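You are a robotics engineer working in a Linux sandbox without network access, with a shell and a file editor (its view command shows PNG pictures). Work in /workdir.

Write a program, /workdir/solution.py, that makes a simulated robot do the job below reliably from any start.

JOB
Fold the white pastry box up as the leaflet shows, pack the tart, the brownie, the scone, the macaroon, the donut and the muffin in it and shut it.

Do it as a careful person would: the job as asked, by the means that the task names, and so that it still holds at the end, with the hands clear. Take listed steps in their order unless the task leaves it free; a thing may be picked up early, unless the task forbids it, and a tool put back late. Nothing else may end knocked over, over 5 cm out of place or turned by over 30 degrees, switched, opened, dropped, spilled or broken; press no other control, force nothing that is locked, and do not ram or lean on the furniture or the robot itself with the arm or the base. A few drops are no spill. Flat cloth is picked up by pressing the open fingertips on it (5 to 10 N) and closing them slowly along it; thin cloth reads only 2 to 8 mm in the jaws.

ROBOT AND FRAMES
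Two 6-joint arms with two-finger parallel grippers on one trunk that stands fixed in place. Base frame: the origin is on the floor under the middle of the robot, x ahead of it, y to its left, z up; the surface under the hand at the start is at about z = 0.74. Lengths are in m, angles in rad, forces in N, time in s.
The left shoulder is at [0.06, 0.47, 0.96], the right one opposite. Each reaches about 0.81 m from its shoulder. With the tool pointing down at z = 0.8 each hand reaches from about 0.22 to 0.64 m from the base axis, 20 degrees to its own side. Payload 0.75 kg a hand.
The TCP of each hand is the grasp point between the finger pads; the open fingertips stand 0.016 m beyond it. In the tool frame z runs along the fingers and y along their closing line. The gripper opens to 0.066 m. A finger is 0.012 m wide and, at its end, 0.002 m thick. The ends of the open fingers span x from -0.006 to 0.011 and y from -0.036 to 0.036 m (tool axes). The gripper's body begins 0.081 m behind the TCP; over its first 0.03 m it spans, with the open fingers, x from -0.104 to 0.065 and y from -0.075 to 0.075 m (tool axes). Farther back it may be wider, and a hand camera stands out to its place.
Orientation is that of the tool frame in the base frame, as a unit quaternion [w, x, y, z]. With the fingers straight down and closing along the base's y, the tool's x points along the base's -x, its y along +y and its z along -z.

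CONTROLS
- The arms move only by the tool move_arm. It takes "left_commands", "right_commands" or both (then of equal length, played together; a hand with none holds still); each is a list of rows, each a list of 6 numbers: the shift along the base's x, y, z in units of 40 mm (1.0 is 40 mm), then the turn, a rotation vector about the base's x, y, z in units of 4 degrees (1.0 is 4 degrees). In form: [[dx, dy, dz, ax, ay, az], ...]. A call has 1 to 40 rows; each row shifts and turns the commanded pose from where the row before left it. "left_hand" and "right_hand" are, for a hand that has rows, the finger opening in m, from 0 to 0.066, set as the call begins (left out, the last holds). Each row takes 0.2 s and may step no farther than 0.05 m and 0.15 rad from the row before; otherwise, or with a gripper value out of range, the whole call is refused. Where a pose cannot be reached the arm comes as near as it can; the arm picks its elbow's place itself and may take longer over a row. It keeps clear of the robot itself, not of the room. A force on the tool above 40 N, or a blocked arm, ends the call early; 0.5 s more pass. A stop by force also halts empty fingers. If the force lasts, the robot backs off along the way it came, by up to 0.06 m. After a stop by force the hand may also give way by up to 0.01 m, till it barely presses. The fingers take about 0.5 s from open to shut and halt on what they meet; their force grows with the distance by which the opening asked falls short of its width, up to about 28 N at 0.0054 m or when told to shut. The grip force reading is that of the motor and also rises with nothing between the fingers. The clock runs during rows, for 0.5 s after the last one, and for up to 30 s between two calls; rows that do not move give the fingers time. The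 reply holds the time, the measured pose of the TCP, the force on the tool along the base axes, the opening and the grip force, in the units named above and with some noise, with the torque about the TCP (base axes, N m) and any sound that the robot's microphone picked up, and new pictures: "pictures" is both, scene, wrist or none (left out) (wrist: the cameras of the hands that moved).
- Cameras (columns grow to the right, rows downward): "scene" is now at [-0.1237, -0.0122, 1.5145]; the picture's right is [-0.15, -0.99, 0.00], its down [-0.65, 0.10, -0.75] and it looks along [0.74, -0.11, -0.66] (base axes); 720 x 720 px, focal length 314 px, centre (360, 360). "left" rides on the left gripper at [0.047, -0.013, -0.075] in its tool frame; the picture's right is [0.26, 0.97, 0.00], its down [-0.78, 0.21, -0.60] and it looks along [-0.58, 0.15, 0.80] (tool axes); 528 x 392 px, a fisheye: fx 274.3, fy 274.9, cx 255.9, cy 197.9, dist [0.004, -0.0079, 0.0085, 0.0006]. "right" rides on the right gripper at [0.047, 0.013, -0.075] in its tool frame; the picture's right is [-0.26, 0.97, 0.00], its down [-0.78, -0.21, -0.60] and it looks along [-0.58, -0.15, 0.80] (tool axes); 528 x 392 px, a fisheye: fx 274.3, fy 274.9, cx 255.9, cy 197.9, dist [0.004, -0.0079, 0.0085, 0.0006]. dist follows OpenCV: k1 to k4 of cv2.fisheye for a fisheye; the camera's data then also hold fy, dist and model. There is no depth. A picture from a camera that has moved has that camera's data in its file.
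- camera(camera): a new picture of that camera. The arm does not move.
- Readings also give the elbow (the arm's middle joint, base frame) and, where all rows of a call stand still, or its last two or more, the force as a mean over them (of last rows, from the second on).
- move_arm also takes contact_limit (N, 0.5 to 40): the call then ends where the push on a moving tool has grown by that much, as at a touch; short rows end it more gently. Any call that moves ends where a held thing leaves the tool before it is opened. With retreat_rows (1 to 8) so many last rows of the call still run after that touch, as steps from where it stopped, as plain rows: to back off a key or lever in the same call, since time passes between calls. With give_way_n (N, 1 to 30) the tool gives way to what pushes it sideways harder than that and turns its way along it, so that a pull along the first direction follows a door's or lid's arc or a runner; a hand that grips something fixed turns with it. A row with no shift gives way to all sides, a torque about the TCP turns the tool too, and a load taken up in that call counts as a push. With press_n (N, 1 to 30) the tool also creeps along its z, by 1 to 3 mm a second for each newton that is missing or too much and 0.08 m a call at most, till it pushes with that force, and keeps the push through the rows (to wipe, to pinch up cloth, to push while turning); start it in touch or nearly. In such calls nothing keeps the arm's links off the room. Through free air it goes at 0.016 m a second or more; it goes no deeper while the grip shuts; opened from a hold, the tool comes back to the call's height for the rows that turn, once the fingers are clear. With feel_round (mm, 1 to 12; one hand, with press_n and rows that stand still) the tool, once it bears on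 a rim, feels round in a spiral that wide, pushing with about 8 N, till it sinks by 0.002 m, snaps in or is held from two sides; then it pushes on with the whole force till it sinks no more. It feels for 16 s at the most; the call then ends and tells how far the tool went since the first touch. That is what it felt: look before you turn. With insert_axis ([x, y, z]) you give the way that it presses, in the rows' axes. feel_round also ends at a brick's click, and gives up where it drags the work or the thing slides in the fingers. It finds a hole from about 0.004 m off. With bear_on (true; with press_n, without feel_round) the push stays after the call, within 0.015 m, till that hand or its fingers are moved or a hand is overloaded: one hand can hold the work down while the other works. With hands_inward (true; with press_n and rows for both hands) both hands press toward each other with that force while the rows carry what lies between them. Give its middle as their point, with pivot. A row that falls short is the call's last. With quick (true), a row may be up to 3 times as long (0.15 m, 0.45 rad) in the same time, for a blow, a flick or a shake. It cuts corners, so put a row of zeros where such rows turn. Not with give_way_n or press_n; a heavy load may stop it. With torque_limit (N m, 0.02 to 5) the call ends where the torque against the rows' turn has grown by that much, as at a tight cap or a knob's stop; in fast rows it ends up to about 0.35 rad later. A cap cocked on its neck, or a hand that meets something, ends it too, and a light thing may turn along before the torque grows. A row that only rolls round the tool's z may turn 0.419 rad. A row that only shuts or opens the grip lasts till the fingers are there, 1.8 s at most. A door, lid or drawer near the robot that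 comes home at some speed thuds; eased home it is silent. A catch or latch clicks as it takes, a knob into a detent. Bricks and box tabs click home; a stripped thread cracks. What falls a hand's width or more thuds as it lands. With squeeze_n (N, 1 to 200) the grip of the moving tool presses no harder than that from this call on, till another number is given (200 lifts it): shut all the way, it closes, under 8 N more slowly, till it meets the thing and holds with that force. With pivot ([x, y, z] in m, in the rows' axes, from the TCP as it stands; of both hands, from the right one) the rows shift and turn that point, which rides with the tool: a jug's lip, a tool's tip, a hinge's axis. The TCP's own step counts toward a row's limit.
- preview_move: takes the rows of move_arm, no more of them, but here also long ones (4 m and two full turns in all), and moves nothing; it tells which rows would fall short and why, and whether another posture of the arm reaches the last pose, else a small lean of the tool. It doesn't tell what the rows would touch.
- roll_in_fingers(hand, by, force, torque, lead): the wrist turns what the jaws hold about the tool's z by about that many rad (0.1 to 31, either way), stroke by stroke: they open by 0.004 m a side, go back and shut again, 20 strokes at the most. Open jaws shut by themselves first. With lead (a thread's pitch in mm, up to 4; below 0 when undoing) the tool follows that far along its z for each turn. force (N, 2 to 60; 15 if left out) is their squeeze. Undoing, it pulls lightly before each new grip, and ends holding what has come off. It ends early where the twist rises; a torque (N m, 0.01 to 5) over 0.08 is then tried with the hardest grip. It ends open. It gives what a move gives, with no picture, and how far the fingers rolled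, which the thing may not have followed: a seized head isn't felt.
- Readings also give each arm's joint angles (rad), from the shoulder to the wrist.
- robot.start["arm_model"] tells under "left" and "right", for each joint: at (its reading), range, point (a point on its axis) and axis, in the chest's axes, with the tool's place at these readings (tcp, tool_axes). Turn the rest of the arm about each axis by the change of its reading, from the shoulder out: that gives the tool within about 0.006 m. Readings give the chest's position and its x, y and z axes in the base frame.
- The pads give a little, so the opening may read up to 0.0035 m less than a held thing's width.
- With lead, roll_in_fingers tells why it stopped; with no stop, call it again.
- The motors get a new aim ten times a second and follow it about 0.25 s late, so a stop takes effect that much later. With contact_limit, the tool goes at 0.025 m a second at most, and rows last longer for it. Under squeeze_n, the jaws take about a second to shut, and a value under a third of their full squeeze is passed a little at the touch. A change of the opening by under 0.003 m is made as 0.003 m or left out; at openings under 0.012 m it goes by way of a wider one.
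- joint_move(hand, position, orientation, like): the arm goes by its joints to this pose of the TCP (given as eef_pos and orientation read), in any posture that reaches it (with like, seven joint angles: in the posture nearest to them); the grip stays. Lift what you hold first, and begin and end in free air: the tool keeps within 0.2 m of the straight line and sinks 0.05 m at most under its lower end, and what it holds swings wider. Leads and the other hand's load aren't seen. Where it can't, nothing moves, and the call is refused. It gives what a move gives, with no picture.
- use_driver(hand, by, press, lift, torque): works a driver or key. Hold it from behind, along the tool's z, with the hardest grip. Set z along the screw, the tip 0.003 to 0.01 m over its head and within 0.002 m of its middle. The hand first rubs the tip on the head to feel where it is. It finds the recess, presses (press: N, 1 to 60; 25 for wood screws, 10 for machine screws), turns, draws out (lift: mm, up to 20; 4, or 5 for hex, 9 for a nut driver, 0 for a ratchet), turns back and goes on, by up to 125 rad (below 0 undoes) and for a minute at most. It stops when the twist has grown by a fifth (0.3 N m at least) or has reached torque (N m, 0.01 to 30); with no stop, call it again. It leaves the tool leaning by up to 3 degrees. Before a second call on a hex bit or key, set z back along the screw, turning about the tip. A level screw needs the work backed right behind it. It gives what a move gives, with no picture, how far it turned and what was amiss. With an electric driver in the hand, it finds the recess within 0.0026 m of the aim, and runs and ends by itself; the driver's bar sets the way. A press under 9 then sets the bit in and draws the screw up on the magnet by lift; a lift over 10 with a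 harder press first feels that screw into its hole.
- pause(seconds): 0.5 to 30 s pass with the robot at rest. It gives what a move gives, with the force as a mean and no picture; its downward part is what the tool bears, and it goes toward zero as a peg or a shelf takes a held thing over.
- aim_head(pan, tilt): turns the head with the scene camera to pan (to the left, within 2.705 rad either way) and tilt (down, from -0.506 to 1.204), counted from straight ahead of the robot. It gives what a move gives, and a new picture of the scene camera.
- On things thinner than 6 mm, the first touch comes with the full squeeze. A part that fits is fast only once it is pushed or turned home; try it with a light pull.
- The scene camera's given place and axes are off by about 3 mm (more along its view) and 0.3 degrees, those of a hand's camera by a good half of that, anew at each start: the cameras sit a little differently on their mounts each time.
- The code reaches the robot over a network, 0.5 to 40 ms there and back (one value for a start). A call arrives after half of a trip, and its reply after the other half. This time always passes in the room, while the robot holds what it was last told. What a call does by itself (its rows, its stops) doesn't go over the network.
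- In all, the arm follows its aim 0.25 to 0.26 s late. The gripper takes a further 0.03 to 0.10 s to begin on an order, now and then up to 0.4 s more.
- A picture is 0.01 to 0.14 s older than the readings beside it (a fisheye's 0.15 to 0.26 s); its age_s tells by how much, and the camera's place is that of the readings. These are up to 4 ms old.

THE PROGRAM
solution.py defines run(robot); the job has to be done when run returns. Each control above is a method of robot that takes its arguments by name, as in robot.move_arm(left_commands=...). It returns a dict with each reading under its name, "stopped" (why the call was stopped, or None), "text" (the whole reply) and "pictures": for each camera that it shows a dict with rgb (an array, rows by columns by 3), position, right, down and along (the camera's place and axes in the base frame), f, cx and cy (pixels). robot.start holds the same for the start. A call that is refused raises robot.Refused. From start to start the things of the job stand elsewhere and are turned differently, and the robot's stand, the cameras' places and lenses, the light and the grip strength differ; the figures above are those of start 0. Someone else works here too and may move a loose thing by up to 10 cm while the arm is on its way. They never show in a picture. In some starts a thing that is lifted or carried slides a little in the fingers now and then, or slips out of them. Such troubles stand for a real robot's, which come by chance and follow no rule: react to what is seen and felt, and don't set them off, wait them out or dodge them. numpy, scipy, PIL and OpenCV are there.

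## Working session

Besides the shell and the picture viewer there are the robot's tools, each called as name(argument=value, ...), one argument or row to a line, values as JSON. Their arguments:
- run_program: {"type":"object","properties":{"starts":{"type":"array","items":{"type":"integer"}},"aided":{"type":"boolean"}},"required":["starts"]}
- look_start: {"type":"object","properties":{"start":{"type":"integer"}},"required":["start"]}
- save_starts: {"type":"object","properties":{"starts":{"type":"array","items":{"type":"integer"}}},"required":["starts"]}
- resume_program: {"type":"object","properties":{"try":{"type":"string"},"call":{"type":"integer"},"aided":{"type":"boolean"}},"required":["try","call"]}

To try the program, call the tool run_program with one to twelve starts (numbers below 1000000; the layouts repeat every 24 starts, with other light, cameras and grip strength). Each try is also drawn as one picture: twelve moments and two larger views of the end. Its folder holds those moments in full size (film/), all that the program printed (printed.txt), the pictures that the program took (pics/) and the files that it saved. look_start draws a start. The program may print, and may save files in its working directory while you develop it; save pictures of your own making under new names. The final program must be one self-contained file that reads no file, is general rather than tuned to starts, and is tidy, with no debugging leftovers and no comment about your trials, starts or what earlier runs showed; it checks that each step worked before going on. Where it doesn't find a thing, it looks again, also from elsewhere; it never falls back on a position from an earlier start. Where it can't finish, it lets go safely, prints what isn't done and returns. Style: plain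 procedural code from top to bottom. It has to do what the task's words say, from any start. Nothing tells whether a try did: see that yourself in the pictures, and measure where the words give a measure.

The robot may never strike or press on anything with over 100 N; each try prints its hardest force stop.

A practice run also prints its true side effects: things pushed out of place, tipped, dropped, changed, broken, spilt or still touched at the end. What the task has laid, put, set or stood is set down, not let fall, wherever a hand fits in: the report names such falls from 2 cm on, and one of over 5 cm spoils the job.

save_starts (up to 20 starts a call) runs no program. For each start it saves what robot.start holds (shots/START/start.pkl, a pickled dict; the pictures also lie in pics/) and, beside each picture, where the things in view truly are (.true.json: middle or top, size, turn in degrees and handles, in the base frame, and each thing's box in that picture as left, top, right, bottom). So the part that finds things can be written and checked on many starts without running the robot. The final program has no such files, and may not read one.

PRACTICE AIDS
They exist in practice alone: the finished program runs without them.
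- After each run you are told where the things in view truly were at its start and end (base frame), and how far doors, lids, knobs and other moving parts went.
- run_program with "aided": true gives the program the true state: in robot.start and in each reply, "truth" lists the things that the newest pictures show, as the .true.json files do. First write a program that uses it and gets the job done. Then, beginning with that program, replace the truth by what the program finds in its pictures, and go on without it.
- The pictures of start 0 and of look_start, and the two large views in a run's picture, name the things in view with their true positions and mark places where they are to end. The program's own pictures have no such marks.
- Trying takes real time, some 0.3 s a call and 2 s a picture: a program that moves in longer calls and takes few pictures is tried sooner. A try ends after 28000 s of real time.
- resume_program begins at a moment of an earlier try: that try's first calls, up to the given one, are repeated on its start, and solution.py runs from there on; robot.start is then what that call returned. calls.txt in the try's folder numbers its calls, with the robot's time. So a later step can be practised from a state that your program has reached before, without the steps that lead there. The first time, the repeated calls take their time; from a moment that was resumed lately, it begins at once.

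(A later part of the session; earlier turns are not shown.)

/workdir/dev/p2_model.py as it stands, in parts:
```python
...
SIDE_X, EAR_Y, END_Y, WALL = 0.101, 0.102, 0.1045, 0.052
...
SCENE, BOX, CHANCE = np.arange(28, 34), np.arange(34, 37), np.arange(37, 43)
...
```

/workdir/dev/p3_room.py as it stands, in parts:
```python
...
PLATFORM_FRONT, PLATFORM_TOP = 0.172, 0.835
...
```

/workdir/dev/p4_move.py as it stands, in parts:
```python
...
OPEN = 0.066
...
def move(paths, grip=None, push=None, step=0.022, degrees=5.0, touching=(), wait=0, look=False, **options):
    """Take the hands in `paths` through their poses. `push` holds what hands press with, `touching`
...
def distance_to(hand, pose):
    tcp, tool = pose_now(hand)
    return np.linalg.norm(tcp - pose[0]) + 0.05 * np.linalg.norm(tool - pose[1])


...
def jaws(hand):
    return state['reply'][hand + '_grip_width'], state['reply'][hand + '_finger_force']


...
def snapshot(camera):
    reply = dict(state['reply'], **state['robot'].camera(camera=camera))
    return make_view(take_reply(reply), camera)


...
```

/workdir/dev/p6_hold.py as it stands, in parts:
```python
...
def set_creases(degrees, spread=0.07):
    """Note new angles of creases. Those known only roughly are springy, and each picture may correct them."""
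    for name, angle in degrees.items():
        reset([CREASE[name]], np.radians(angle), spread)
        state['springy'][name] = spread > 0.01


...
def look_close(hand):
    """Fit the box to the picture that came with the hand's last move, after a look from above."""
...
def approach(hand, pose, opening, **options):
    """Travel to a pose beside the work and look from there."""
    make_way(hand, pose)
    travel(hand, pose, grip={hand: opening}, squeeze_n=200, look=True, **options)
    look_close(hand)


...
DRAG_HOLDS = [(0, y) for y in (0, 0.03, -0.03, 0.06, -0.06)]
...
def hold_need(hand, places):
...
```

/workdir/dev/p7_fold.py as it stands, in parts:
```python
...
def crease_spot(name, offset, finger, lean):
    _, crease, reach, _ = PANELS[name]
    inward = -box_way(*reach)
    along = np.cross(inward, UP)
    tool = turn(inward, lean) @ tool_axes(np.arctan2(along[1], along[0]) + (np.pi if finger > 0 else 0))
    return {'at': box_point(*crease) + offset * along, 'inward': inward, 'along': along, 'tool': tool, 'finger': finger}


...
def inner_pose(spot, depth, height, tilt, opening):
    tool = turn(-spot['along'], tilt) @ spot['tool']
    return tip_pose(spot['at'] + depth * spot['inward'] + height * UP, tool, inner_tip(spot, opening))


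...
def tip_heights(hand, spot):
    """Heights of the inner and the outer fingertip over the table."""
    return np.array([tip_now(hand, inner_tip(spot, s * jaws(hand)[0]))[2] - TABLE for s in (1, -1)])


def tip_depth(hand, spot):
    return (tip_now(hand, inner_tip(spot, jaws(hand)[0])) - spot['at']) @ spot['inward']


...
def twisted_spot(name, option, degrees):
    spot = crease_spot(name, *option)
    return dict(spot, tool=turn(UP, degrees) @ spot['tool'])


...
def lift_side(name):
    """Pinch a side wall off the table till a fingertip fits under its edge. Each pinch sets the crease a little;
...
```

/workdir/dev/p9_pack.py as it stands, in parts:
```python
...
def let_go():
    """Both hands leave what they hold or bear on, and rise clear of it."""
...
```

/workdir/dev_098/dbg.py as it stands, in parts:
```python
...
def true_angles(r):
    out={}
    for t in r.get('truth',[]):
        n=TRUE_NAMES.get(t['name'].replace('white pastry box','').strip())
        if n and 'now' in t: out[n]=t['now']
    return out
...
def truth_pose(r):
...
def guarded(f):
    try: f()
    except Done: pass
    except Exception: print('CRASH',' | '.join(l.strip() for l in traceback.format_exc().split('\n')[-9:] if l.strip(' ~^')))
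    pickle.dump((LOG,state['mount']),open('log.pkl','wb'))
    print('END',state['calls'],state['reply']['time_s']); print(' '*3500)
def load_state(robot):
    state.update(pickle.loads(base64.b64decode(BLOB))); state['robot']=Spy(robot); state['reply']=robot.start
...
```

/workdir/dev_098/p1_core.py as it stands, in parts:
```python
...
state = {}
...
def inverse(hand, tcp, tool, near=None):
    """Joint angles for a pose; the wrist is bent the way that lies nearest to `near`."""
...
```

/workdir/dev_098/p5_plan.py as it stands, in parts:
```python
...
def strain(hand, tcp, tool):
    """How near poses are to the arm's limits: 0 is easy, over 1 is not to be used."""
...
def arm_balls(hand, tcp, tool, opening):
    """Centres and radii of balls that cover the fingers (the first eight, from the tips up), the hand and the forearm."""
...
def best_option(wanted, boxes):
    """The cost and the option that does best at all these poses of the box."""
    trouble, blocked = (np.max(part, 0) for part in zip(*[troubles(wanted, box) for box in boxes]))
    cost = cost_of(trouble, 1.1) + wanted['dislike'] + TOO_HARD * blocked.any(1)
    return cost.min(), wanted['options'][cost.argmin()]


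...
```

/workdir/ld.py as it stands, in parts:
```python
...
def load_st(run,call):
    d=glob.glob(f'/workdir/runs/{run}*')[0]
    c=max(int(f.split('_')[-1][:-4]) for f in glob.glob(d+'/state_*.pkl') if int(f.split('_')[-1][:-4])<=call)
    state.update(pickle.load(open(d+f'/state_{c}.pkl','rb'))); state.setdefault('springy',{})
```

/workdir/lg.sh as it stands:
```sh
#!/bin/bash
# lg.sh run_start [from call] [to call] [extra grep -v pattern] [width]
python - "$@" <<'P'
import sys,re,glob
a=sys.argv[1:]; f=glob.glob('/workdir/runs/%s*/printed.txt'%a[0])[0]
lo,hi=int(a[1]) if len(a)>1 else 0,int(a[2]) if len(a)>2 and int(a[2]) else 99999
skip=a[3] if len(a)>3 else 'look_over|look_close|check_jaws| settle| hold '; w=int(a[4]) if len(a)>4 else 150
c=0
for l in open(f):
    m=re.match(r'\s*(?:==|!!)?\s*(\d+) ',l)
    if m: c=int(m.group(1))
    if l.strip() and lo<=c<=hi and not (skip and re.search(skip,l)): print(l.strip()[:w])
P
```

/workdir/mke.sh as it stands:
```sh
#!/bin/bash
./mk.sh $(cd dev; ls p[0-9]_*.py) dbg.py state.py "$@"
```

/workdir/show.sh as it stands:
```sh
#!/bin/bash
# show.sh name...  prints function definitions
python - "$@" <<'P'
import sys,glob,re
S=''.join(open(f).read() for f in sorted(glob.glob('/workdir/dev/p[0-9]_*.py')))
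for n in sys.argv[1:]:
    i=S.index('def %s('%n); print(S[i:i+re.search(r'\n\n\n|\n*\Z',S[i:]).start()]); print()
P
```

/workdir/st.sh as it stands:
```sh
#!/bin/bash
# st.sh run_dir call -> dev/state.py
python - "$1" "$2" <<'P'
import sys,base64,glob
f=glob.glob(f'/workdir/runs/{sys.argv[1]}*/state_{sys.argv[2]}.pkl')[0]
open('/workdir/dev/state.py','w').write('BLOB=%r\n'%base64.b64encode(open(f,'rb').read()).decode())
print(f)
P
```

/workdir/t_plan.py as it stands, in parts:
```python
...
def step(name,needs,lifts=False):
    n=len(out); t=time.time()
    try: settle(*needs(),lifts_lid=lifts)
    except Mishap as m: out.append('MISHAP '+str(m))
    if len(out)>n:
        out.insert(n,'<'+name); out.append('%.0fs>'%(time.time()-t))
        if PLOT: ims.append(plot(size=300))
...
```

```bash
cd /workdir; grep -h "robot's body\|own body\|other arm" runs/*/printed.txt | cut -c1-170 | sed 's/[0-9]\+\.[0-9]\+/N/g; s/!! [0-9]*//; s/row [0-9]*/row/g' | sort | uniq -c | sort -rn | head; grep -l "robot's body" runs/*/printed.txt; cat > t_b.py <<'E'
from ld import *
load_st('100_start15',482)
print(state['stance'], state['x'][BOX])
pose,box=state['grasp']; print(box)
state['x'][BOX]=[0.368,0.036,np.radians(8)]
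set_creases({'floor':0,'back':0})
for opt in ((0,1,0),(0,-1,0),(0,1,10),(0,1,-10)):
  sp=crease_spot('wing-',*opt)
  for p in (inner_pose(sp,0.028,0.06,3,OPEN),inner_pose(sp,0.028,0.015,3,OPEN),inner_pose(sp,0.05,0.008,3,OPEN)):
    c,r=arm_balls('left',*p,OPEN)
    plat=np.linalg.norm(np.maximum(c[...,[0,2]]-[PLATFORM_FRONT,PLATFORM_TOP],0),axis=-1)-r
    print(opt,p[0]*1000,plat.argmin(),plat.min()*1000,c[plat.argmin()]*1000, strain('left',*p), inverse('left',*p), p[1][:,0])
E
python t_b.py
```

```text
      6    ["left hand out of reach, approached as far as the arm can: row (row: the arm would meet the robot's body; short by N m and "]
      1    ['stopped in row (left hand): the force on the tool passed its limit at 48 N (the readings are from after the stop) (hand on the other arm); the comma']
      1    ['stopped in row (left hand): the force on the tool passed its limit at 47 N (the readings are from after the stop) (hand on the other arm); the comma']
      1    ['stopped in row (left hand): the force on the tool passed its limit at 46 N (the readings are from after the stop) (hand on the other arm); the comma']
      1    ['stopped in row (left hand): the force on the tool passed its limit at 44 N (the readings are from after the stop) (hand on the other arm); the comma']
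      1    ['stopped in row (left hand): the force on the tool passed its limit at 40 N (the readings are from after the stop) (hand on the other arm); the comm']
      1    ['left hand out of reach, approached as far as the arm can: row (row: the arm would meet the other arm; short by N m and N rad)']
      1    ["left hand out of reach, approached as far as the arm can: row (row: the arm would meet the robot's body; short by N m and N rad)"]
runs/028_start5/printed.txt
runs/082_start1/printed.txt
runs/082_start3/printed.txt
runs/100_start15/printed.txt
(25, 0) [0.4 0.  0.2]
[0.4 0.  0.2]
(0, 1, 0) [230.9 281.3 817.7] 4 5.508666104375618 [188.8 276.4 850. ] 0.40242561565892565 [-0.8  0.1  2.4 -0.1  0.7 -2.5] [ 0.1 -1.   0. ]
(0, 1, 0) [230.9 281.3 772.7] 6 -13.960029327803467 [185.  277.9 833.2] 0.36651979628670617 [-0.8  0.2  2.4 -0.1  0.5 -2.4] [ 0.1 -1.   0. ]
(0, 1, 0) [252.7 284.4 765.7] 6 7.825868184511111 [206.8 281.  826.2] 0.2719985954548635 [-0.7  0.3  2.4 -0.1  0.5 -2.4] [ 0.1 -1.   0. ]
(0, -1, 0) [232.  273.4 817.7] 5 6.566326949996676 [190.2 266.5 850. ] 0.0 [-0.8  0.1  2.4 -0.1  0.7  0.7] [-0.1  1.   0. ]
(0, -1, 0) [232.  273.4 772.7] 7 -12.011605914362569 [187.  264.  833.2] 0.18514546858190747 [-0.8  0.2  2.4 -0.1  0.5  0.7] [-0.1  1.   0. ]
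(0, -1, 0) [253.8 276.4 765.7] 7 9.774291597952036 [208.8 267.1 826.2] 0.18651066304713948 [-0.8  0.3  2.4 -0.1  0.5  0.7] [-0.1  1.   0. ]
(0, 1, 10) [230.7 283.4 819. ] 4 6.568472370325449 [189.3 273.3 851. ] 0.6461985474564276 [-0.9  0.1  2.3  0.1  0.9 -2.6] [ 0.1 -1.  -0.2]
(0, 1, 10) [230.7 283.4 774. ] 6 -12.79242277491827 [186.2 269.9 834.1] 0.6708494682025095 [-0.9  0.3  2.3  0.1  0.7 -2.6] [ 0.1 -1.  -0.2]
(0, 1, 10) [252.5 286.4 767. ] 6 8.993474737396308 [208.  273.  827.1] 0.5969546738392352 [-0.8  0.3  2.3  0.1  0.7 -2.6] [ 0.1 -1.  -0.2]
(0, 1, -10) [231.2 279.1 817.6] 4 4.708107830333933 [188.4 279.4 849.3] 0.124721122229091 [-0.7  0.   2.5 -0.3  0.5 -2.2] [ 0.1 -1.   0.2]
(0, 1, -10) [231.2 279.1 772.6] 6 -15.12456866912557 [183.9 285.6 831.7] 0.6558108652000034 [-0.7  0.2  2.5 -0.5  0.3 -2. ] [ 0.1 -1.   0.2]
(0, 1, -10) [253.  282.2 765.6] 6 6.661328843189009 [205.7 288.7 824.7] 0.6311797947388468 [-0.7  0.2  2.5 -0.5  0.4 -1.9] [ 0.1 -1.   0.2]
```

View /workdir/runs/100_start15/film.png

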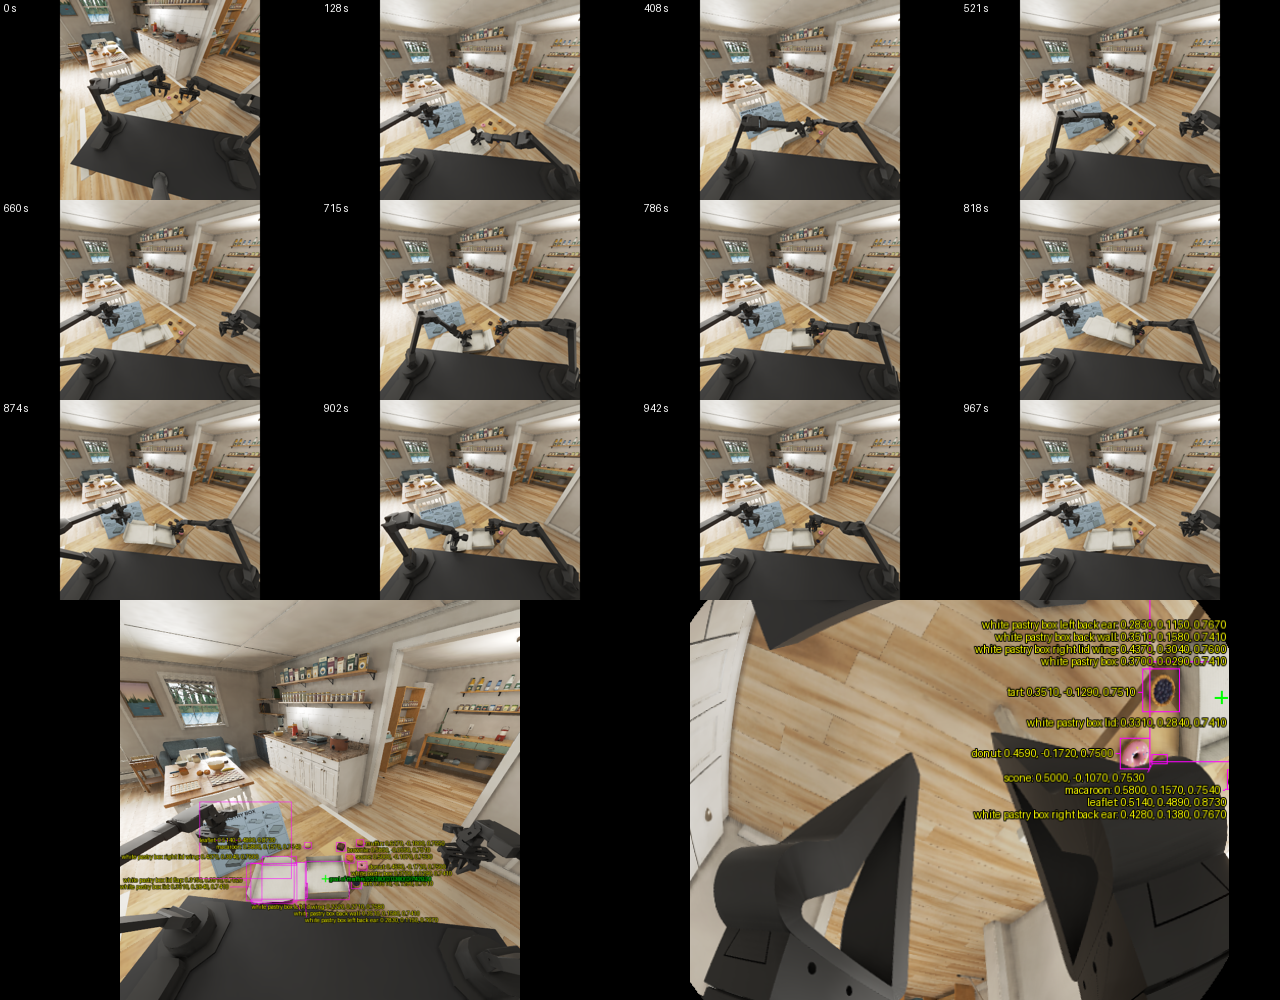

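```bash
cd /workdir; ./lg.sh 100_start23 160 520 'look_over|check_jaws| settle|see_past|find_past' 140 | head -90; grep -n "^WALL\|^CARD\|WALL =" dev/p2_model.py
```

```text
161 look_close left box(289,150,69.6) err(-1.3,-6.3,-0.1) OFF fe+:-46/-40 s97.6/0.0
167 carry_box left ('side+', 0.0, 1, 0) [101.5   5.3 -36.7] box(388,154,33.1) err(-0.7,-2.0,-0.2)
167 move_box [392.5 160.   33. ]
168 peek cpu 45 s+=90 fe+=-40 be+=-40 box(388,154,33.1) err(-0.7,-2.0,-0.2)
== 168 t=356 folding up the other side wall ('side-',)
170 look_close left box(389,154,33.2) err(0.0,-1.6,-0.1) s93.3/0.0
183 pinch_up sq11.5 touch -0.3/-2.6 felt 0 true 89.8 0.1
184 look_close left box(400,168,34.5) err(0.0,-1.0,-0.1) s93.2/-0.8
197 pinch_up sq11.5 touch -0.1/-2.4 felt 0 true 89.8 0.0
198 look_close left box(414,182,35.9) err(0.4,-2.0,-0.3) s93.4/-0.9
205 look_close left box(419,184,36.0) err(4.9,-0.4,-0.2) OFF s+:96/90 s96.4/-1.8
211 carry_box left ('side+', -0.03, 1, -10) [-8.3 -2.   1.9] box(408,181,37.6) err(-0.4,-1.5,-0.1)
211 move_box [405. 180.  38.]
213 look_close left box(408,182,37.5) err(-0.4,-0.1,-0.3) s94.7/-1.7
226 pinch_up sq13.0 touch 0.0/-2.2 felt 0 true 89.9 0.0
227 look_close left box(425,203,40.2) err(-0.4,-1.4,-0.3) s93.6/-0.6
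232 look_close left box(429,204,40.7) err(3.3,0.2,0.1) s95.6/-1.7
238 carry_box left ('side+', -0.06, 1, -10) [-2.3 -0.7  0.8] box(426,203,41.4) err(-0.1,-1.8,-0.2)
244 hold left [0.7 0.3]
248 move_box [417.5 200.   43. ]
250 look_close left box(417,199,41.0) err(0.2,-1.1,-0.4) s94.1/-1.9
263 pinch_up sq10.0 touch 0.1/-1.9 felt 0 true 90.0 0.0
264 look_close left box(429,217,43.1) err(0.7,-1.1,-0.1) s94.0/-1.0
273 hold left [0.8 0.7]
277 move_box [417.5 200.   43.1]
279 look_close left box(418,199,42.2) err(0.1,-0.4,-0.3) s94.7/-1.3
292 pinch_up sq12.0 touch 0.4/-2.1 felt 0 true 90.0 0.1
293 look_close left box(433,215,43.2) err(0.9,-1.0,-0.4) s94.5/-0.3
302 hold left [0.9 0.8]
306 move_box [417.5 200.   43.3]
308 look_close left box(417,201,42.7) err(-0.3,-0.1,-0.3) s94.1/-1.4
321 pinch_up sq9.0 touch 0.7/-1.9 felt 0 true 90.0 0.5
322 look_close left box(434,219,43.5) err(0.9,-1.1,-0.4) s93.7/-0.3
331 hold left [0.9 0.9]
335 move_box [417.5 200.   43.5]
337 look_close left box(418,200,42.7) err(0.5,-0.7,-0.4) s93.6/-1.2
351 pinch_up sq13.0 touch 0.8/-1.9 felt 0 true 90.0 0.0
352 look_close left box(432,218,43.5) err(0.4,-0.5,-0.3) s93.8/-0.7
folding up the other side wall: the side wall stays on the table
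364 hold left [1.1 1.1]
368 move_box [417.5 200.   43.6]
370 look_close left box(419,199,42.9) err(0.1,-0.5,-0.3) s93.6/-1.8
384 pinch_up sq11.5 touch 0.6/-2.1 felt 0 true 90.0 0.0
385 look_close left box(429,217,46.0) err(1.6,-1.5,-0.3) s94.1/-0.8
396 hold left [1.4 1. ]
400 move_box [417.5 200.   46. ]
402 look_close left box(420,199,45.1) err(0.4,-0.8,-0.3) s93.6/-1.8
415 pinch_up sq11.5 touch 0.5/-1.8 felt 0 true 90.0 0.5
416 look_close left box(432,218,46.1) err(0.8,-0.5,-0.3) s93.9/-0.4
425 hold left [1.  0.7]
429 move_box [417.5 200.   46.1]
431 look_close left box(421,202,45.1) err(0.1,-0.2,-0.2) s94.2/-1.1
444 pinch_up sq13.0 touch 0.5/-1.7 felt 0 true 90.0 0.0
445 look_close left box(434,217,45.6) err(1.3,-0.9,-0.5) s94.2/-0.8
454 hold left [1.1 0.9]
458 move_box [417.5 200.   45.7]
460 look_close left box(420,202,44.7) err(-0.9,0.6,-0.4) s94.1/-1.6
473 pinch_up sq10.0 touch 0.6/-1.8 felt 0 true 90.0 0.0
474 look_close left box(436,219,45.3) err(0.9,-0.8,-0.4) s94.3/-0.8
485 hold left [1.2 1.2]
489 move_box [417.5 200.   45.4]
491 look_close left box(420,200,44.6) err(0.1,-0.3,-0.4) s93.5/-2.1
504 pinch_up sq12.0 touch 0.8/-1.7 felt 0 true 90.0 0.0
505 look_close left box(433,219,46.0) err(0.5,-0.1,-0.4) s93.6/-0.6
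516 hold left [1.1 1.2]
520 move_box [417.5 200.   46.1]
6:SIDE_X, EAR_Y, END_Y, WALL = 0.101, 0.102, 0.1045, 0.052
```

```bash
cd /workdir; ./lg.sh 100_start8 20 420 'check_jaws|see_past|find_past|look_over' 150 | head -70
```

```text
20 peek cpu 3  box(293,145,31.5) err(1.5,-0.0,-0.2)
== 20 t=40 choosing a side wall ()
25 easier_side side+
26 peek cpu 2  box(294,146,31.5) err(1.6,-0.0,-0.2)
== 26 t=56 making room for a side wall ()
40 move_box [293.9 145.4  31.6]
41 peek cpu 3  box(294,145,31.5) err(1.5,-0.5,-0.2)
== 41 t=88 folding up a side wall ('side+',)
41 settle [0. 1. 0.]
43 look_close left box(293,146,31.7) err(1.1,0.2,0.1) s0.0/0.0
57 pinch_up sq11.5 touch 0.8/-0.7 felt 0 true 1.0 0.0
58 look_close left box(293,146,32.1) err(2.6,-1.2,0.2) s-0.1/0.0
58 settle [0. 1. 0.]
71 pinch_up sq11.5 touch 0.9/-0.9 felt 0 true 8.1 0.0
72 look_close left box(276,137,32.9) err(2.9,-2.1,0.1) s4.6/0.0
81 hold right [0.6 0.6]
85 move_box [305.  140.   32.6]
85 settle [0. 1. 0.]
88 look_close left box(305,142,34.1) err(0.0,1.5,0.1) s6.7/0.0
101 pinch_up sq13.0 touch 0.8/-1.4 felt 0 true 12.9 -9.0
102 look_close left box(290,131,34.1) err(2.3,-1.5,-0.0) s9.8/0.0
102 settle [0. 1. 0.]
116 pinch_up sq10.0 touch 0.7/-1.3 felt 31 true 18.4 -9.0
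117 look_close left box(275,118,34.2) err(2.0,-2.0,0.1) s12.9/0.0
126 hold right [0.5 0.3]
130 move_box [305.  120.   34.1]
130 settle [ -0.1   1.   10.  -18. ]
136 hold right [0.6 0.5]
138 look_close left box(309,120,35.4) err(0.9,-1.4,0.1) s16.4/0.0
148 judge 0 [366, 8, 12, -18] box(308,122,35.9) err(1.8,0.6,0.2) fe+=-40 s+=97 be+=-41
149 peek cpu 6 fe+=-40 s+=97 be+=-41 box(308,122,35.9) err(1.8,0.6,0.2)
== 149 t=263 making room for the other side wall ()
169 look_close left box(300,126,36.0) err(-7.0,3.4,0.2) s100.2/0.0
175 carry_box left ('side+', 0.0, 1, 0) [96.5 57.3  2.4] box(399,172,38.4) err(0.5,0.1,-0.1)
175 move_box [405. 180.  38.]
176 peek cpu 23 s+=90 be+=-41 fe+=-40 box(399,172,38.4) err(0.5,0.1,-0.1)
== 176 t=339 folding up the other side wall ('side-',)
176 settle [ 0. -1.  0.]
178 look_close left box(399,173,38.6) err(0.7,1.1,0.0) s93.5/0.0
192 pinch_up sq11.5 touch 0.4/-1.5 felt 0 true 89.9 1.5
193 look_close left box(412,190,40.5) err(1.2,0.4,0.2) s92.5/0.3
193 settle [ 0. -1.  0.]
206 pinch_up sq11.5 touch 0.6/-1.6 felt 30 true 89.9 8.8
207 look_close left box(431,205,39.9) err(2.4,0.9,-0.1) s92.2/9.0
207 settle [ 0. -1.  0.]
220 pinch_up sq13.0 touch 0.8/-1.2 felt 29 true 89.9 15.4
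221 look_close left box(443,220,41.9) err(1.9,0.4,0.3) s91.9/13.1
234 look_close left box(440,221,41.5) err(-0.2,2.3,-0.1) s91.2/13.8
240 carry_box left ('side+', 0.0, 1, 0) [-86.1 -79.4   6.4] box(356,139,47.9) err(1.2,0.9,-0.2)
240 move_box [355. 140.  48.]
240 settle [  0.1  -1.  -20.  -18. ]
247 hold right [ 0.7 -1.1]
249 look_close left box(355,136,47.5) err(1.1,-1.1,-0.5) s91.8/14.7
256 judge 2 [59, 162, 329, 267] box(416,188,38.6) err(2.8,1.5,-0.2) I=2 T=2 F=-5 s-=19 fe+=-34 s+=89
folding up the other side wall: the side wall does not stand
260 settle [  0.1  -1.  -20.  -18. ]
267 hold right [ 0.5 -1. ]
269 look_close left box(411,185,38.1) err(-1.7,-1.8,-0.5) s91.6/21.4
285 judge 0 [217, 204, 110, 66] box(432,189,36.4) err(2.3,-1.1,0.3) OFF fe-:-41/-31 s-:90/83 be-:-41/-1 fe-=-31 s-=83 fe+=-34 s+=89
286 peek cpu 13 fe-=-31 s-=83 fe+=-34 s+=89 box(432,189,36.4) err(2.3,-1.1,0.3) OFF fe-:-41/-31 s-:90/83 be-:-41/-1
== 286 t=558 folding in the ears ('back ear-',)
folding in the ears: the pastry is not where it was
folding in the ears: the pastry is not where it was
folding in the ears: the pastry is not where it was
folding in the ears: the pastry is not where it was
Not done: folding in the ears, and all that follows it.
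END 306 604.9
```

```bash
cd /workdir; cat > dev/e38.py <<'E'

SP={}
def stage(tag):
    spot=SP['spot']; h=tip_heights('left',spot)*1000; o,f=jaws('left'); F=np.array(state['reply']['left_ft_force'])
    d=tip_depth('left',spot)
    snapshot('scene'); b,A=truth_pose(state['reply'])
    off=(np.r_[b[:2],0]-np.r_[SP['box'][:2],0])@spot['inward']
    print('  %d %-7s depth %.1f outer %.1f h %.1f/%.1f w%.1f/%.0f F in%.0f up%.0f box+%.1f ang %.1f'%(state['calls'],tag,d*1000,(d-o)*1000,h[0],h[1],o*1000,f,F@spot['inward'],F[2],off*1000,true_angles(state['reply']).get('side-',-9)))
_pin=pin
def pin(hand,spot,*a,**k):
    _pin(hand,spot,*a,**k); stage('pin%.0f/%.0f'%(a[2],k.get('shove',0)))
_land=land
def land(spot):
    SP['spot']=spot; SP['box']=state['x'][BOX].copy(); return _land(spot)
_pinch=pinch_up
def pinch_up(spot,touch,squeeze):
    r=_pinch(spot,touch,squeeze); stage('end'); return r
_shift=shift_aim
def shift_aim(hand,*a,**k):
    _shift(hand,*a,**k)
    if 'left_hand' in k and abs(k['left_hand']-(WALL-0.004))<1e-6: stage('squeeze')
PINCHES=PINCHES[:2]
def exp(robot):
    load_state(robot)
    try: lift_side('side-')
    except Mishap as m: print(m)
def run(robot): guarded(lambda: exp(robot))
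E
./st.sh 100_start23 168; ./mke.sh e38.py
```

```text
/workdir/runs/100_start23/state_168.pkl
```

resume_program(
  try="100_start23",
  call=168,
  aided=true,
)

```text
start 23: the program ran to its end; ended at 406 s after 52 calls; force stops 0; side effects: none; picture: runs/101_start23/film.png
truly, at the start (base frame, m): white pastry box middle [0.297, 0.2, 0.741], turned 73.0 degrees; tart middle [0.651, -0.207, 0.751], turned 154.0 degrees; white pastry box inside top [0.296, 0.201, 0.742], turned 73.0 degrees; brownie middle [0.547, -0.079, 0.751], turned 153.0 degrees; scone middle [0.601, 0.059, 0.753], turned 48.0 degrees; macaroon middle [0.468, -0.039, 0.754], turned 149.0 degrees; donut middle [0.679, 0.144, 0.75], turned 94.0 degrees; muffin middle [0.517, 0.035, 0.755], turned 171.0 degrees; white pastry box front wall middle [0.423, 0.163, 0.741], turned to -0.0 degrees (shut 90.0, open 0.0); white pastry box right front ear middle [0.46, 0.285, 0.741], turned to -0.0 degrees (shut 90.0, open 0.0); white pastry box wall top middle [0.45, 0.155, 0.741], turned to -0.0 degrees (shut 90.0, open 0.0); white pastry box right side middle [0.334, 0.322, 0.741], turned to 0.0 degrees (shut 90.0, open 0.0); white pastry box inner wall middle [0.477, 0.147, 0.741], turned to -0.0 degrees (shut 90.0, open 0.0); leaflet middle [0.498, 0.472, 0.873], turned -54.0 degrees; white pastry box left front ear middle [0.387, 0.042, 0.741], turned to -0.0 degrees (shut 90.0, open 0.0); white pastry box left side middle [0.261, 0.079, 0.741], turned to 0.0 degrees (shut 90.0, open 0.0)
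truly, at the end (base frame, m): white pastry box middle [0.419, 0.189, 0.741], turned 37.0 degrees; tart middle [0.651, -0.207, 0.751], turned 154.0 degrees; white pastry box inside top [0.418, 0.19, 0.742], turned 37.0 degrees; brownie middle [0.547, -0.079, 0.751], turned 153.0 degrees; scone middle [0.437, -0.112, 0.753], turned 33.0 degrees; macaroon middle [0.46, -0.172, 0.754], turned 174.0 degrees; donut middle [0.679, 0.144, 0.75], turned 94.0 degrees; muffin middle [0.369, -0.089, 0.755], turned 159.0 degrees; white pastry box left side middle [0.317, 0.113, 0.745], turned to 8.4 degrees (shut 90.0, open 0.0); white pastry box left front ear middle [0.396, 0.008, 0.745], turned to 0.2 degrees (shut 90.0, open 0.0); white pastry box left back ear middle [0.24, 0.218, 0.745], turned to 0.0 degrees (shut 90.0, open 0.0); white pastry box front wall middle [0.497, 0.085, 0.741], turned to 0.1 degrees (shut 90.0, open 0.0); white pastry box back wall middle [0.34, 0.294, 0.741], turned to -0.0 degrees (shut 90.0, open 0.0); white pastry box wall top middle [0.514, 0.062, 0.741], turned to 0.4 degrees (shut 90.0, open 0.0); white pastry box inner wall middle [0.531, 0.04, 0.741], turned to 0.0 degrees (shut 90.0, open 0.0); white pastry box right side middle [0.5, 0.25, 0.767], turned to 89.8 degrees (shut 90.0, open 0.0)
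truly, parts that move: white pastry box front wall turns from 90 (shut) to 0 (open) degrees: -0 at the start, -0 to 0.2 on the way, 0.1 at the end; white pastry box right front ear turns from 90 (shut) to 0 (open) degrees: -0 at the start, -80.4 to -0 on the way, -39.5 at the end; white pastry box wall top turns from 90 (shut) to 0 (open) degrees: -0 at the start, -0 to 0.4 on the way, 0.4 at the end; white pastry box right side turns from 90 (shut) to 0 (open) degrees: 0 at the start, 0 to 167.2 on the way, 89.8 at the end; white pastry box inner wall turns from 90 (shut) to 0 (open) degrees: -0 at the start, -0 to -0 on the way, 0 at the end; white pastry box left front ear turns from 90 (shut) to 0 (open) degrees: -0 at the start, -0 to 0.3 on the way, 0.2 at the end; white pastry box left side turns from 90 (shut) to 0 (open) degrees: 0 at the start, 0 to 29 on the way, 8.4 at the end; white pastry box right back ear turns from 90 (shut) to 0 (open) degrees: 0 at the start, -81.9 to 0 on the way, -40.3 at the end
```

```bash
cd /workdir; cat runs/101_start23/printed.txt | cut -c1-130 | head -50; ./lg.sh 100_start23 520 900 'look_over|check_jaws| settle|see_past|find_past|look_close|hold|move_box' 140 | head -12
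```

```text
    168 settle [ 0. -1.  0.]
    170 look_over 345/350 box(389,153,33.1) err(-0.7,-2.2,-0.2)
    170 look_close left box(389,155,33.1) err(-0.5,-0.9,-0.2) s93.3/0.0
  173 pin2/0  depth 7.7 outer -57.9 h -0.2/2.1 w65.6/0 F in-0 up18 box+0.9 ang 0.9
  176 pin-4/0 depth 7.6 outer -58.3 h 2.7/-2.6 w65.9/0 F in1 up6 box+0.9 ang 0.9
  178 pin-4/4 depth 13.4 outer -52.5 h 2.6/-2.5 w65.9/0 F in-6 up4 box+0.9 ang 0.9
  180 pin-4/8 depth 26.7 outer -39.2 h 3.7/-2.3 w65.9/0 F in-4 up0 box+12.7 ang 0.7
  182 pin-2/2 depth 29.6 outer -36.0 h -0.2/-2.5 w65.6/0 F in-1 up18 box+15.5 ang 0.6
  184 squeeze depth 26.6 outer -35.5 h -0.2/-2.5 w62.1/10 F in-2 up18 box+15.5 ang 0.6
  186 pin-3/2 depth 19.8 outer -35.3 h -0.1/-2.3 w55.1/10 F in-5 up24 box+15.5 ang 0.6
  188 pin0/2  depth 19.1 outer -35.2 h -0.2/1.0 w54.3/11 F in-7 up23 box+15.6 ang 4.4
  190 pin27/2 depth 20.3 outer -26.4 h 0.6/21.5 w46.7/0 F in-8 up20 box+19.5 ang 0.1
    192 pinch_up sq11.5 touch -0.2/-2.6 felt 0 true 89.8 0.1
  193 end     depth 7.8 outer -58.1 h 19.9/20.0 w65.9/0 F in2 up-4 box+24.1 ang 0.1
    194 look_over 300/314 box(404,171,34.8) err(-1.1,-2.6,-0.2)
    194 look_close left box(405,173,34.7) err(0.2,-1.1,-0.3) s93.4/0.0
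    194 settle [ 0. -1.  0.]
    196 look_over 329/337 box(405,172,34.8) err(-0.5,-2.0,-0.1)
    196 look_close left box(405,173,34.6) err(-0.3,-0.4,-0.3) s93.6/-1.2
  199 pin2/0  depth 7.5 outer -58.4 h 0.5/3.1 w65.9/0 F in0 up17 box+0.4 ang 0.1
  202 pin-4/0 depth 8.2 outer -57.7 h 3.2/-2.1 w65.9/0 F in1 up6 box+0.4 ang 0.1
  204 pin-4/4 depth 12.6 outer -53.3 h 2.9/-1.9 w65.9/0 F in-8 up6 box+0.4 ang 0.1
  206 pin-4/8 depth 25.0 outer -40.9 h 4.0/-1.9 w65.9/0 F in-2 up1 box+11.9 ang 0.1
  208 pin-2/2 depth 27.9 outer -37.7 h 0.9/-1.9 w65.6/0 F in1 up19 box+14.2 ang 0.1
  210 squeeze depth 23.3 outer -37.2 h 0.4/-1.8 w60.5/10 F in-2 up19 box+14.2 ang 0.1
  212 pin-3/2 depth 13.2 outer -36.8 h 0.4/-1.8 w50.0/7 F in-7 up23 box+14.5 ang 0.1
  214 pin0/2  depth 13.3 outer -36.4 h 0.2/1.2 w49.7/6 F in-10 up22 box+14.8 ang 3.7
  216 pin27/2 depth 16.2 outer -32.9 h 1.6/23.8 w49.1/5 F in-11 up21 box+17.8 ang 29.0
    218 pinch_up sq11.5 touch 0.5/-2.1 felt 0 true 89.8 8.4
  219 end     depth 7.6 outer -58.3 h 19.5/19.5 w65.9/0 F in1 up-4 box+20.6 ang 8.4
    220 look_over 286/300 box(418,187,36.7) err(-0.5,-2.1,-0.2) OFF s-:1/8
    220 look_close left box(421,186,36.6) err(2.1,-3.1,-0.2) s93.6/4.0
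the side wall stays on the table
END 220 405.9
                                                                                                                                  
535 pinch_up sq9.0 touch 0.7/-1.6 felt 0 true 90.0 0.2
564 pinch_up sq13.0 touch 0.7/-1.5 felt 0 true 90.0 0.1
folding up the other side wall: the side wall stays on the table
593 pinch_up sq11.5 touch 0.7/-1.4 felt 0 true 90.0 2.5
607 pinch_up sq11.5 touch 0.8/-1.6 felt 29 true 90.0 8.9
636 pinch_up sq13.0 touch 0.7/-1.5 felt 0 true 90.0 14.5
660 carry_box left ('side+', 0.0, 1, 0) [-7.8 -8.   3. ] box(381,163,44.4) err(0.9,-0.1,-0.5)
678 judge 0 [281, 229, 220, 175] box(385,164,43.9) err(1.3,-0.8,-0.3) fe-=-38 s-=95 fe+=-39 be-=-39 s+=90
679 peek cpu 34 fe-=-38 s-=95 fe+=-39 be-=-39 s+=90 box(385,164,43.9) err(1.3,-0.8,-0.3)
== 679 t=1189 folding in the ears ('back ear-',)
693 carry_box left ('side-', 0.0, -1, 0) [33.3 -4.7 -5.7] box(417,162,38.1) err(0.2,-0.8,-0.3)
709 peek cpu 3 T=2 be-=81 fe-=-38 s-=92 fe+=-39 box(418,161,37.8) err(1.1,-1.7,-0.8)
```

```bash
cd /workdir; cat > dev/e39.py <<'E'

def land(spot):
    move({'left': [inner_pose(spot, 0.008, 0.009, 2, OPEN)]}, step=0.006)
    pin('left', spot, 0.008, 0.0, 2, OPEN, 10, wait=1)
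    inner = tip_heights('left', spot)[0]
    move({'left': [inner_pose(spot, 0.008, 0.011, -4.5, OPEN)]}, step=0.004, touching=('left',))
    pin('left', spot, 0.008, 0.004, -4.5, OPEN, 8, share=0, wait=1)
    outer, aim = tip_heights('left', spot)[1], OPEN - WALL + 0.003
    state['slide']=[]
    for shove in np.arange(3, 13, 1.2):
        pin('left', spot, aim, 0.004, -4.5, OPEN, 8, share=0, shove=shove, wait=1)
        state['slide'].append('%.0f'%(tip_depth('left', spot)*1000))
        if tip_depth('left', spot) > aim - 0.001:
            break
    return np.array([inner, outer])
def sample(name,s1,s2,share,shove,twist=0):
    option=state['opt']
    pose = inner_pose(twisted_spot(name, option, twist), 0.008, 0.018, 0, OPEN)
    if distance_to('left', pose) > 0.035: approach('left', pose, OPEN)
    spot=twisted_spot(name, option, twist); b0=state['x'][BOX].copy(); touch=land(spot)
    tilt, depth = -np.degrees((touch[0] - touch[1]) / OPEN) - 0.2, tip_depth('left', spot)
    for _ in range(3):
        pin('left', spot, depth, touch[0], tilt, OPEN, 24, share=0.55, shove=2, degrees=1, wait=1)
        error = np.diff(tip_heights('left', spot) - touch)[0]
        if -0.0006 < error < 0.0002:
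            break
        tilt -= np.degrees(error / OPEN)
    shift_aim('left', np.outer([1, 1, 0, 0, 0], 0.001 * spot['inward']), squeeze_n=s1, left_hand=WALL - 0.004)
    depth = tip_depth('left', spot); w=[jaws('left')]
    pin('left', spot, depth + 0.001, touch[0], tilt - 0.4, jaws('left')[0], 26, share=share, shove=shove, wait=1, squeeze_n=s2); w.append(jaws('left'))
    for t in (0.5, 10):
        pin('left', spot, depth + 0.001, touch[0], t, jaws('left')[0], 25, shove=shove, degrees=5); w.append(jaws('left'))
    snapshot('scene'); ang=true_angles(state['reply']).get(name,-9)
    pin('left', spot, depth + 0.001, touch[0], 1, jaws('left')[0], 15, degrees=5, grip={'left':OPEN}, squeeze_n=200)
    move({'left': [inner_pose(spot, 0.008, 0.018, 0, OPEN)]}, look=True)
    look_close('left')
    print(state['calls'],'S',s1,s2,share,shove,'| slide',','.join(state['slide']),'dh %.1f'%((touch[0]-touch[1])*1000),' '.join('%.1f/%.0f'%(a*1000,b) for a,b in w),'ANG %.1f rest %.1f'%(ang,true_angles(state['reply']).get(name,-9)),'drag %.0f'%((state['x'][BOX]-b0)[:2]@spot['inward'][:2]*1000))
VAR=[(11.5,11.5,0.25,2.5),(11.5,7,0.25,2.5),(7,7,0.25,2.5),(9,9,0.4,2.5),(5,5,0.25,2.5)]*4
def exp(robot):
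    load_state(robot); home=np.array([0.405,0.18,0]); state['opt']=(0.0,-1,0)
    for v in VAR:
        if np.linalg.norm(state['x'][BOX][:2]-home[:2])>0.035:
            home[2]=state['x'][BOX][2]; let_go(); step,hand,option,leg=drag_box,'left',*best_option(hold_need('left',DRAG_HOLDS),[state['x'][BOX]])[1:],(home-[0.012,0.015,0])-state['x'][BOX]
            step(hand,option,leg)
        try: sample('side-',*v)
        except Mishap as m: print(m); let_go()
def run(robot): guarded(lambda: exp(robot))
E
./mke.sh e39.py
```

```text
(no output)
```

resume_program(
  try="100_start23",
  call=168,
  aided=true,
)

```text
start 23: the program ran to its end; ended at 360 s after 2 calls; force stops 0; side effects: none; picture: runs/102_start23/film.png
truly, at the start (base frame, m): white pastry box middle [0.297, 0.2, 0.741], turned 73.0 degrees; tart middle [0.651, -0.207, 0.751], turned 154.0 degrees; white pastry box inside top [0.296, 0.201, 0.742], turned 73.0 degrees; brownie middle [0.547, -0.079, 0.751], turned 153.0 degrees; scone middle [0.601, 0.059, 0.753], turned 48.0 degrees; macaroon middle [0.468, -0.039, 0.754], turned 149.0 degrees; donut middle [0.679, 0.144, 0.75], turned 94.0 degrees; muffin middle [0.517, 0.035, 0.755], turned 171.0 degrees; white pastry box front wall middle [0.423, 0.163, 0.741], turned to -0.0 degrees (shut 90.0, open 0.0); white pastry box right front ear middle [0.46, 0.285, 0.741], turned to -0.0 degrees (shut 90.0, open 0.0); white pastry box wall top middle [0.45, 0.155, 0.741], turned to -0.0 degrees (shut 90.0, open 0.0); white pastry box right side middle [0.334, 0.322, 0.741], turned to 0.0 degrees (shut 90.0, open 0.0); white pastry box inner wall middle [0.477, 0.147, 0.741], turned to -0.0 degrees (shut 90.0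, open 0.0); leaflet middle [0.498, 0.472, 0.873], turned -54.0 degrees; white pastry box left front ear middle [0.387, 0.042, 0.741], turned to -0.0 degrees (shut 90.0, open 0.0); white pastry box left side middle [0.261, 0.079, 0.741], turned to 0.0 degrees (shut 90.0, open 0.0)
truly, at the end (base frame, m): white pastry box middle [0.389, 0.156, 0.741], turned 33.0 degrees; tart middle [0.651, -0.207, 0.751], turned 154.0 degrees; white pastry box inside top [0.388, 0.157, 0.742], turned 33.0 degrees; brownie middle [0.547, -0.079, 0.751], turned 153.0 degrees; scone middle [0.437, -0.112, 0.753], turned 33.0 degrees; macaroon middle [0.46, -0.172, 0.754], turned 174.0 degrees; donut middle [0.679, 0.144, 0.75], turned 94.0 degrees; muffin middle [0.369, -0.089, 0.755], turned 159.0 degrees; white pastry box left side middle [0.283, 0.086, 0.742], turned to 0.9 degrees (shut 90.0, open 0.0); white pastry box left front ear middle [0.355, -0.024, 0.742], turned to 0.3 degrees (shut 90.0, open 0.0); white pastry box left back ear middle [0.212, 0.195, 0.742], turned to 0.0 degrees (shut 90.0, open 0.0); white pastry box front wall middle [0.461, 0.046, 0.741], turned to 0.2 degrees (shut 90.0, open 0.0); white pastry box back wall middle [0.317, 0.265, 0.741], turned to -0.1 degrees (shut 90.0, open 0.0); white pastry box wall top middle [0.476, 0.023, 0.741], turned to 0.4 degrees (shut 90.0, open 0.0); white pastry box inner wall middle [0.492, -0.001, 0.742], turned to 0.0 degrees (shut 90.0, open 0.0); white pastry box right side middle [0.474, 0.211, 0.767], turned to 89.8 degrees (shut 90.0, open 0.0)
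truly, parts that move: white pastry box front wall turns from 90 (shut) to 0 (open) degrees: -0 at the start, -0 to 0.2 on the way, 0.2 at the end; white pastry box right front ear turns from 90 (shut) to 0 (open) degrees: -0 at the start, -39.5 to -0 on the way, -39.5 at the end; white pastry box wall top turns from 90 (shut) to 0 (open) degrees: -0 at the start, -0 to 0.4 on the way, 0.4 at the end; white pastry box right side turns from 90 (shut) to 0 (open) degrees: 0 at the start, 0 to 89.8 on the way, 89.8 at the end; white pastry box inner wall turns from 90 (shut) to 0 (open) degrees: -0 at the start, -0 to -0 on the way, 0 at the end; white pastry box left front ear turns from 90 (shut) to 0 (open) degrees: -0 at the start, -0 to 0.3 on the way, 0.3 at the end; white pastry box left side turns from 90 (shut) to 0 (open) degrees: 0 at the start, 0 to 0.9 on the way, 0.9 at the end; white pastry box right back ear turns from 90 (shut) to 0 (open) degrees: -40.3 at the start, -40.3 to -40.3 on the way, -40.3 at the end
```

```bash
cd /workdir; grep " S \|CRASH\|!!" runs/102_start23/printed.txt | cut -c1-150
```

```text
CRASH File "solution.py", line 461, in fit_view | chosen, seen, normals, noise, wanted = measure_marks(view, x, reach) | File "solution.py", line 440,
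```

```bash
cd /workdir; head -c 1500 runs/102_start23/printed.txt; ./show.sh measure_marks fit_view; grep -n "def crease\|def twisted" solution.py; grep -n "^def sample\|^def land\|^VAR" solution.py
```

```text
CRASH File "solution.py", line 461, in fit_view | chosen, seen, normals, noise, wanted = measure_marks(view, x, reach) | File "solution.py", line 440, in measure_marks | step = sample(view['card'], line - n) - sample(view['card'], line + n) | TypeError: sample() missing 3 required positional arguments: 's2', 'share', and 'shove'
END 170 359.6
                                                                                                                                                                                                                                                                                                                                                                                                                                                                                                                                                                                                                                                                                                                                                                                                                                                                                                                                                                                                                                                                                                                                                                                                   def measure_marks(view, x, reach):
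    """Look for the box's edges and creases within `reach` pixels of where x puts them."""
    place_camera(view, x)
    frames = panel_frames(x[BOX], x[CREASES])
    everything = np.arange(len(MARKS['panel']))
    points = place_marks(frames, everything)
    along, out = place_marks(frames, everything, 'along'), place_marks(frames, everything, 'out')
    pixels, normals = picture_normals(view, points, along, out)
    rays = unit(points - view['pos'])
    usable = (rays @ view['axes'][2] > 0.3) & ~hidden_by_box(view, frames, points)
    child = np.array([n != '' and PANELS[n][0] == p for p, n in zip(MARKS['panel'], MARKS['beyond'])])
    bend = np.array([abs(x[CREASE[n]]) if c else 9.0 for c, n in zip(child, MARKS['beyond'])])
    valley = child & (bend < 0.1) & ~np.isin(MARKS['beyond'], ('top', 'inner', 'front'))
    outline = ~backed_by_box(view, frames, points, out)
    usable &= (rays[:, 2] < -0.25) & ~behind_leaflet(view, on_level(view, pixels, TABLE))
    offsets = np.arange(-reach, reach + 0.1, 0.5)
    line = pixels[:, None] + offsets[:, None] * normals[:, None]
    n = normals[:, None]
    step = sample(view['card'], line - n) - sample(view['card'], line + n)
    width = np.clip(0.005 * view['focal'][0] / np.linalg.norm(points - view['pos'], axis=1), 2, 8)[:, None, None]
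    dip = np.minimum(sample(view['grey'], line - width * n), sample(view['grey'], line + width * n)) - sample(view['grey'], line)
    scores = np.where(outline[:, None], step / 8, dip / 0.012) * sample(view['clear'], line, 0)
    offset, height, good = peak(scores, offsets)
    wanted = usable & (sample(view['clear'], pixels, 0) > 0) & (outline | (valley & (reach <= 5)))
    chosen = np.flatnonzero(wanted & good & (height > 1))
    seen = (pixels + offset[:, None] * normals)[chosen]
    return chosen, seen, normals[chosen], np.where(outline, 1.0, 2.0)[chosen], wanted

def fit_view(view, reaches=(8, 5, 3, 2), first=None):
    """Refine the estimate with one picture. Returns which marks were wanted and which were met."""
    prepare(view)
    scene = view['camera'] == 'scene'
    reset(CHANCE, 0, [0.0005] * 3 + [0.001] * 3 if scene else [0.0006] * 3 + [0.002] * 3)
    prior, information = state['x'].copy(), np.linalg.inv(state['cov'])
    x = prior.copy() if first is None else first.copy()
    free = [i for i in CREASES if state['cov'][i, i] > 0.01 ** 2]
    active = np.r_[SCENE if scene else ARM[view['camera']], BOX, CHANCE, free].astype(int)
    for reach in reaches:
        chosen, seen, normals, noise, wanted = measure_marks(view, x, reach)

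        def misfit(y):
            place_camera(view, y)
            pixels = to_pixels(view, place_marks(panel_frames(y[BOX], y[CREASES]), chosen))
            return ((pixels - seen) * normals).sum(1) / noise

        residual = misfit(x)
        slope = np.zeros((len(chosen), len(x)))
        for i in active:
            y = x.copy()
            y[i] += 1e-5
            slope[:, i] = (misfit(y) - residual) / 1e-5
        change = np.zeros(len(x))
        for scale in (max(0.7, reach / 2), max(0.7, reach / 3), max(0.6, reach / 5), max(0.5, reach / 6)):
            weight = 1 / (1 + ((residual + slope @ change) / scale) ** 2) / 2.0 ** 2
            total = information + slope.T @ (slope * weight[:, None])
            change = np.linalg.solve(total, information @ (prior - x) - slope.T @ (weight * residual))
        x = x + change
    met = np.zeros(len(wanted), bool)
    met[chosen[np.abs(misfit(x)) < 1.2]] = True
    place_camera(view, x)
    view['fit'] = (x, np.linalg.inv(total))
    view['wanted'], view['met'] = wanted, met
    return met.sum(), met.sum() / max(wanted.sum(), 1)

1252:def crease_angle(name):
1593:def crease_spot(name, offset, finger, lean):
1654:def twisted_spot(name, option, degrees):
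173:def sample(image, pixels, order=1):
1665:def land(spot):
2744:def land(spot):
2758:def sample(name,s1,s2,share,shove,twist=0):
2780:VAR=[(11.5,11.5,0.25,2.5),(11.5,7,0.25,2.5),(7,7,0.25,2.5),(9,9,0.4,2.5),(5,5,0.25,2.5)]*4
```

```bash
cd /workdir; sed -i "s/def sample(name/def trial(name/; s/try: sample('side-'/try: trial('side-'/" dev/e39.py; ./mke.sh e39.py
```

```text
(no output)
```

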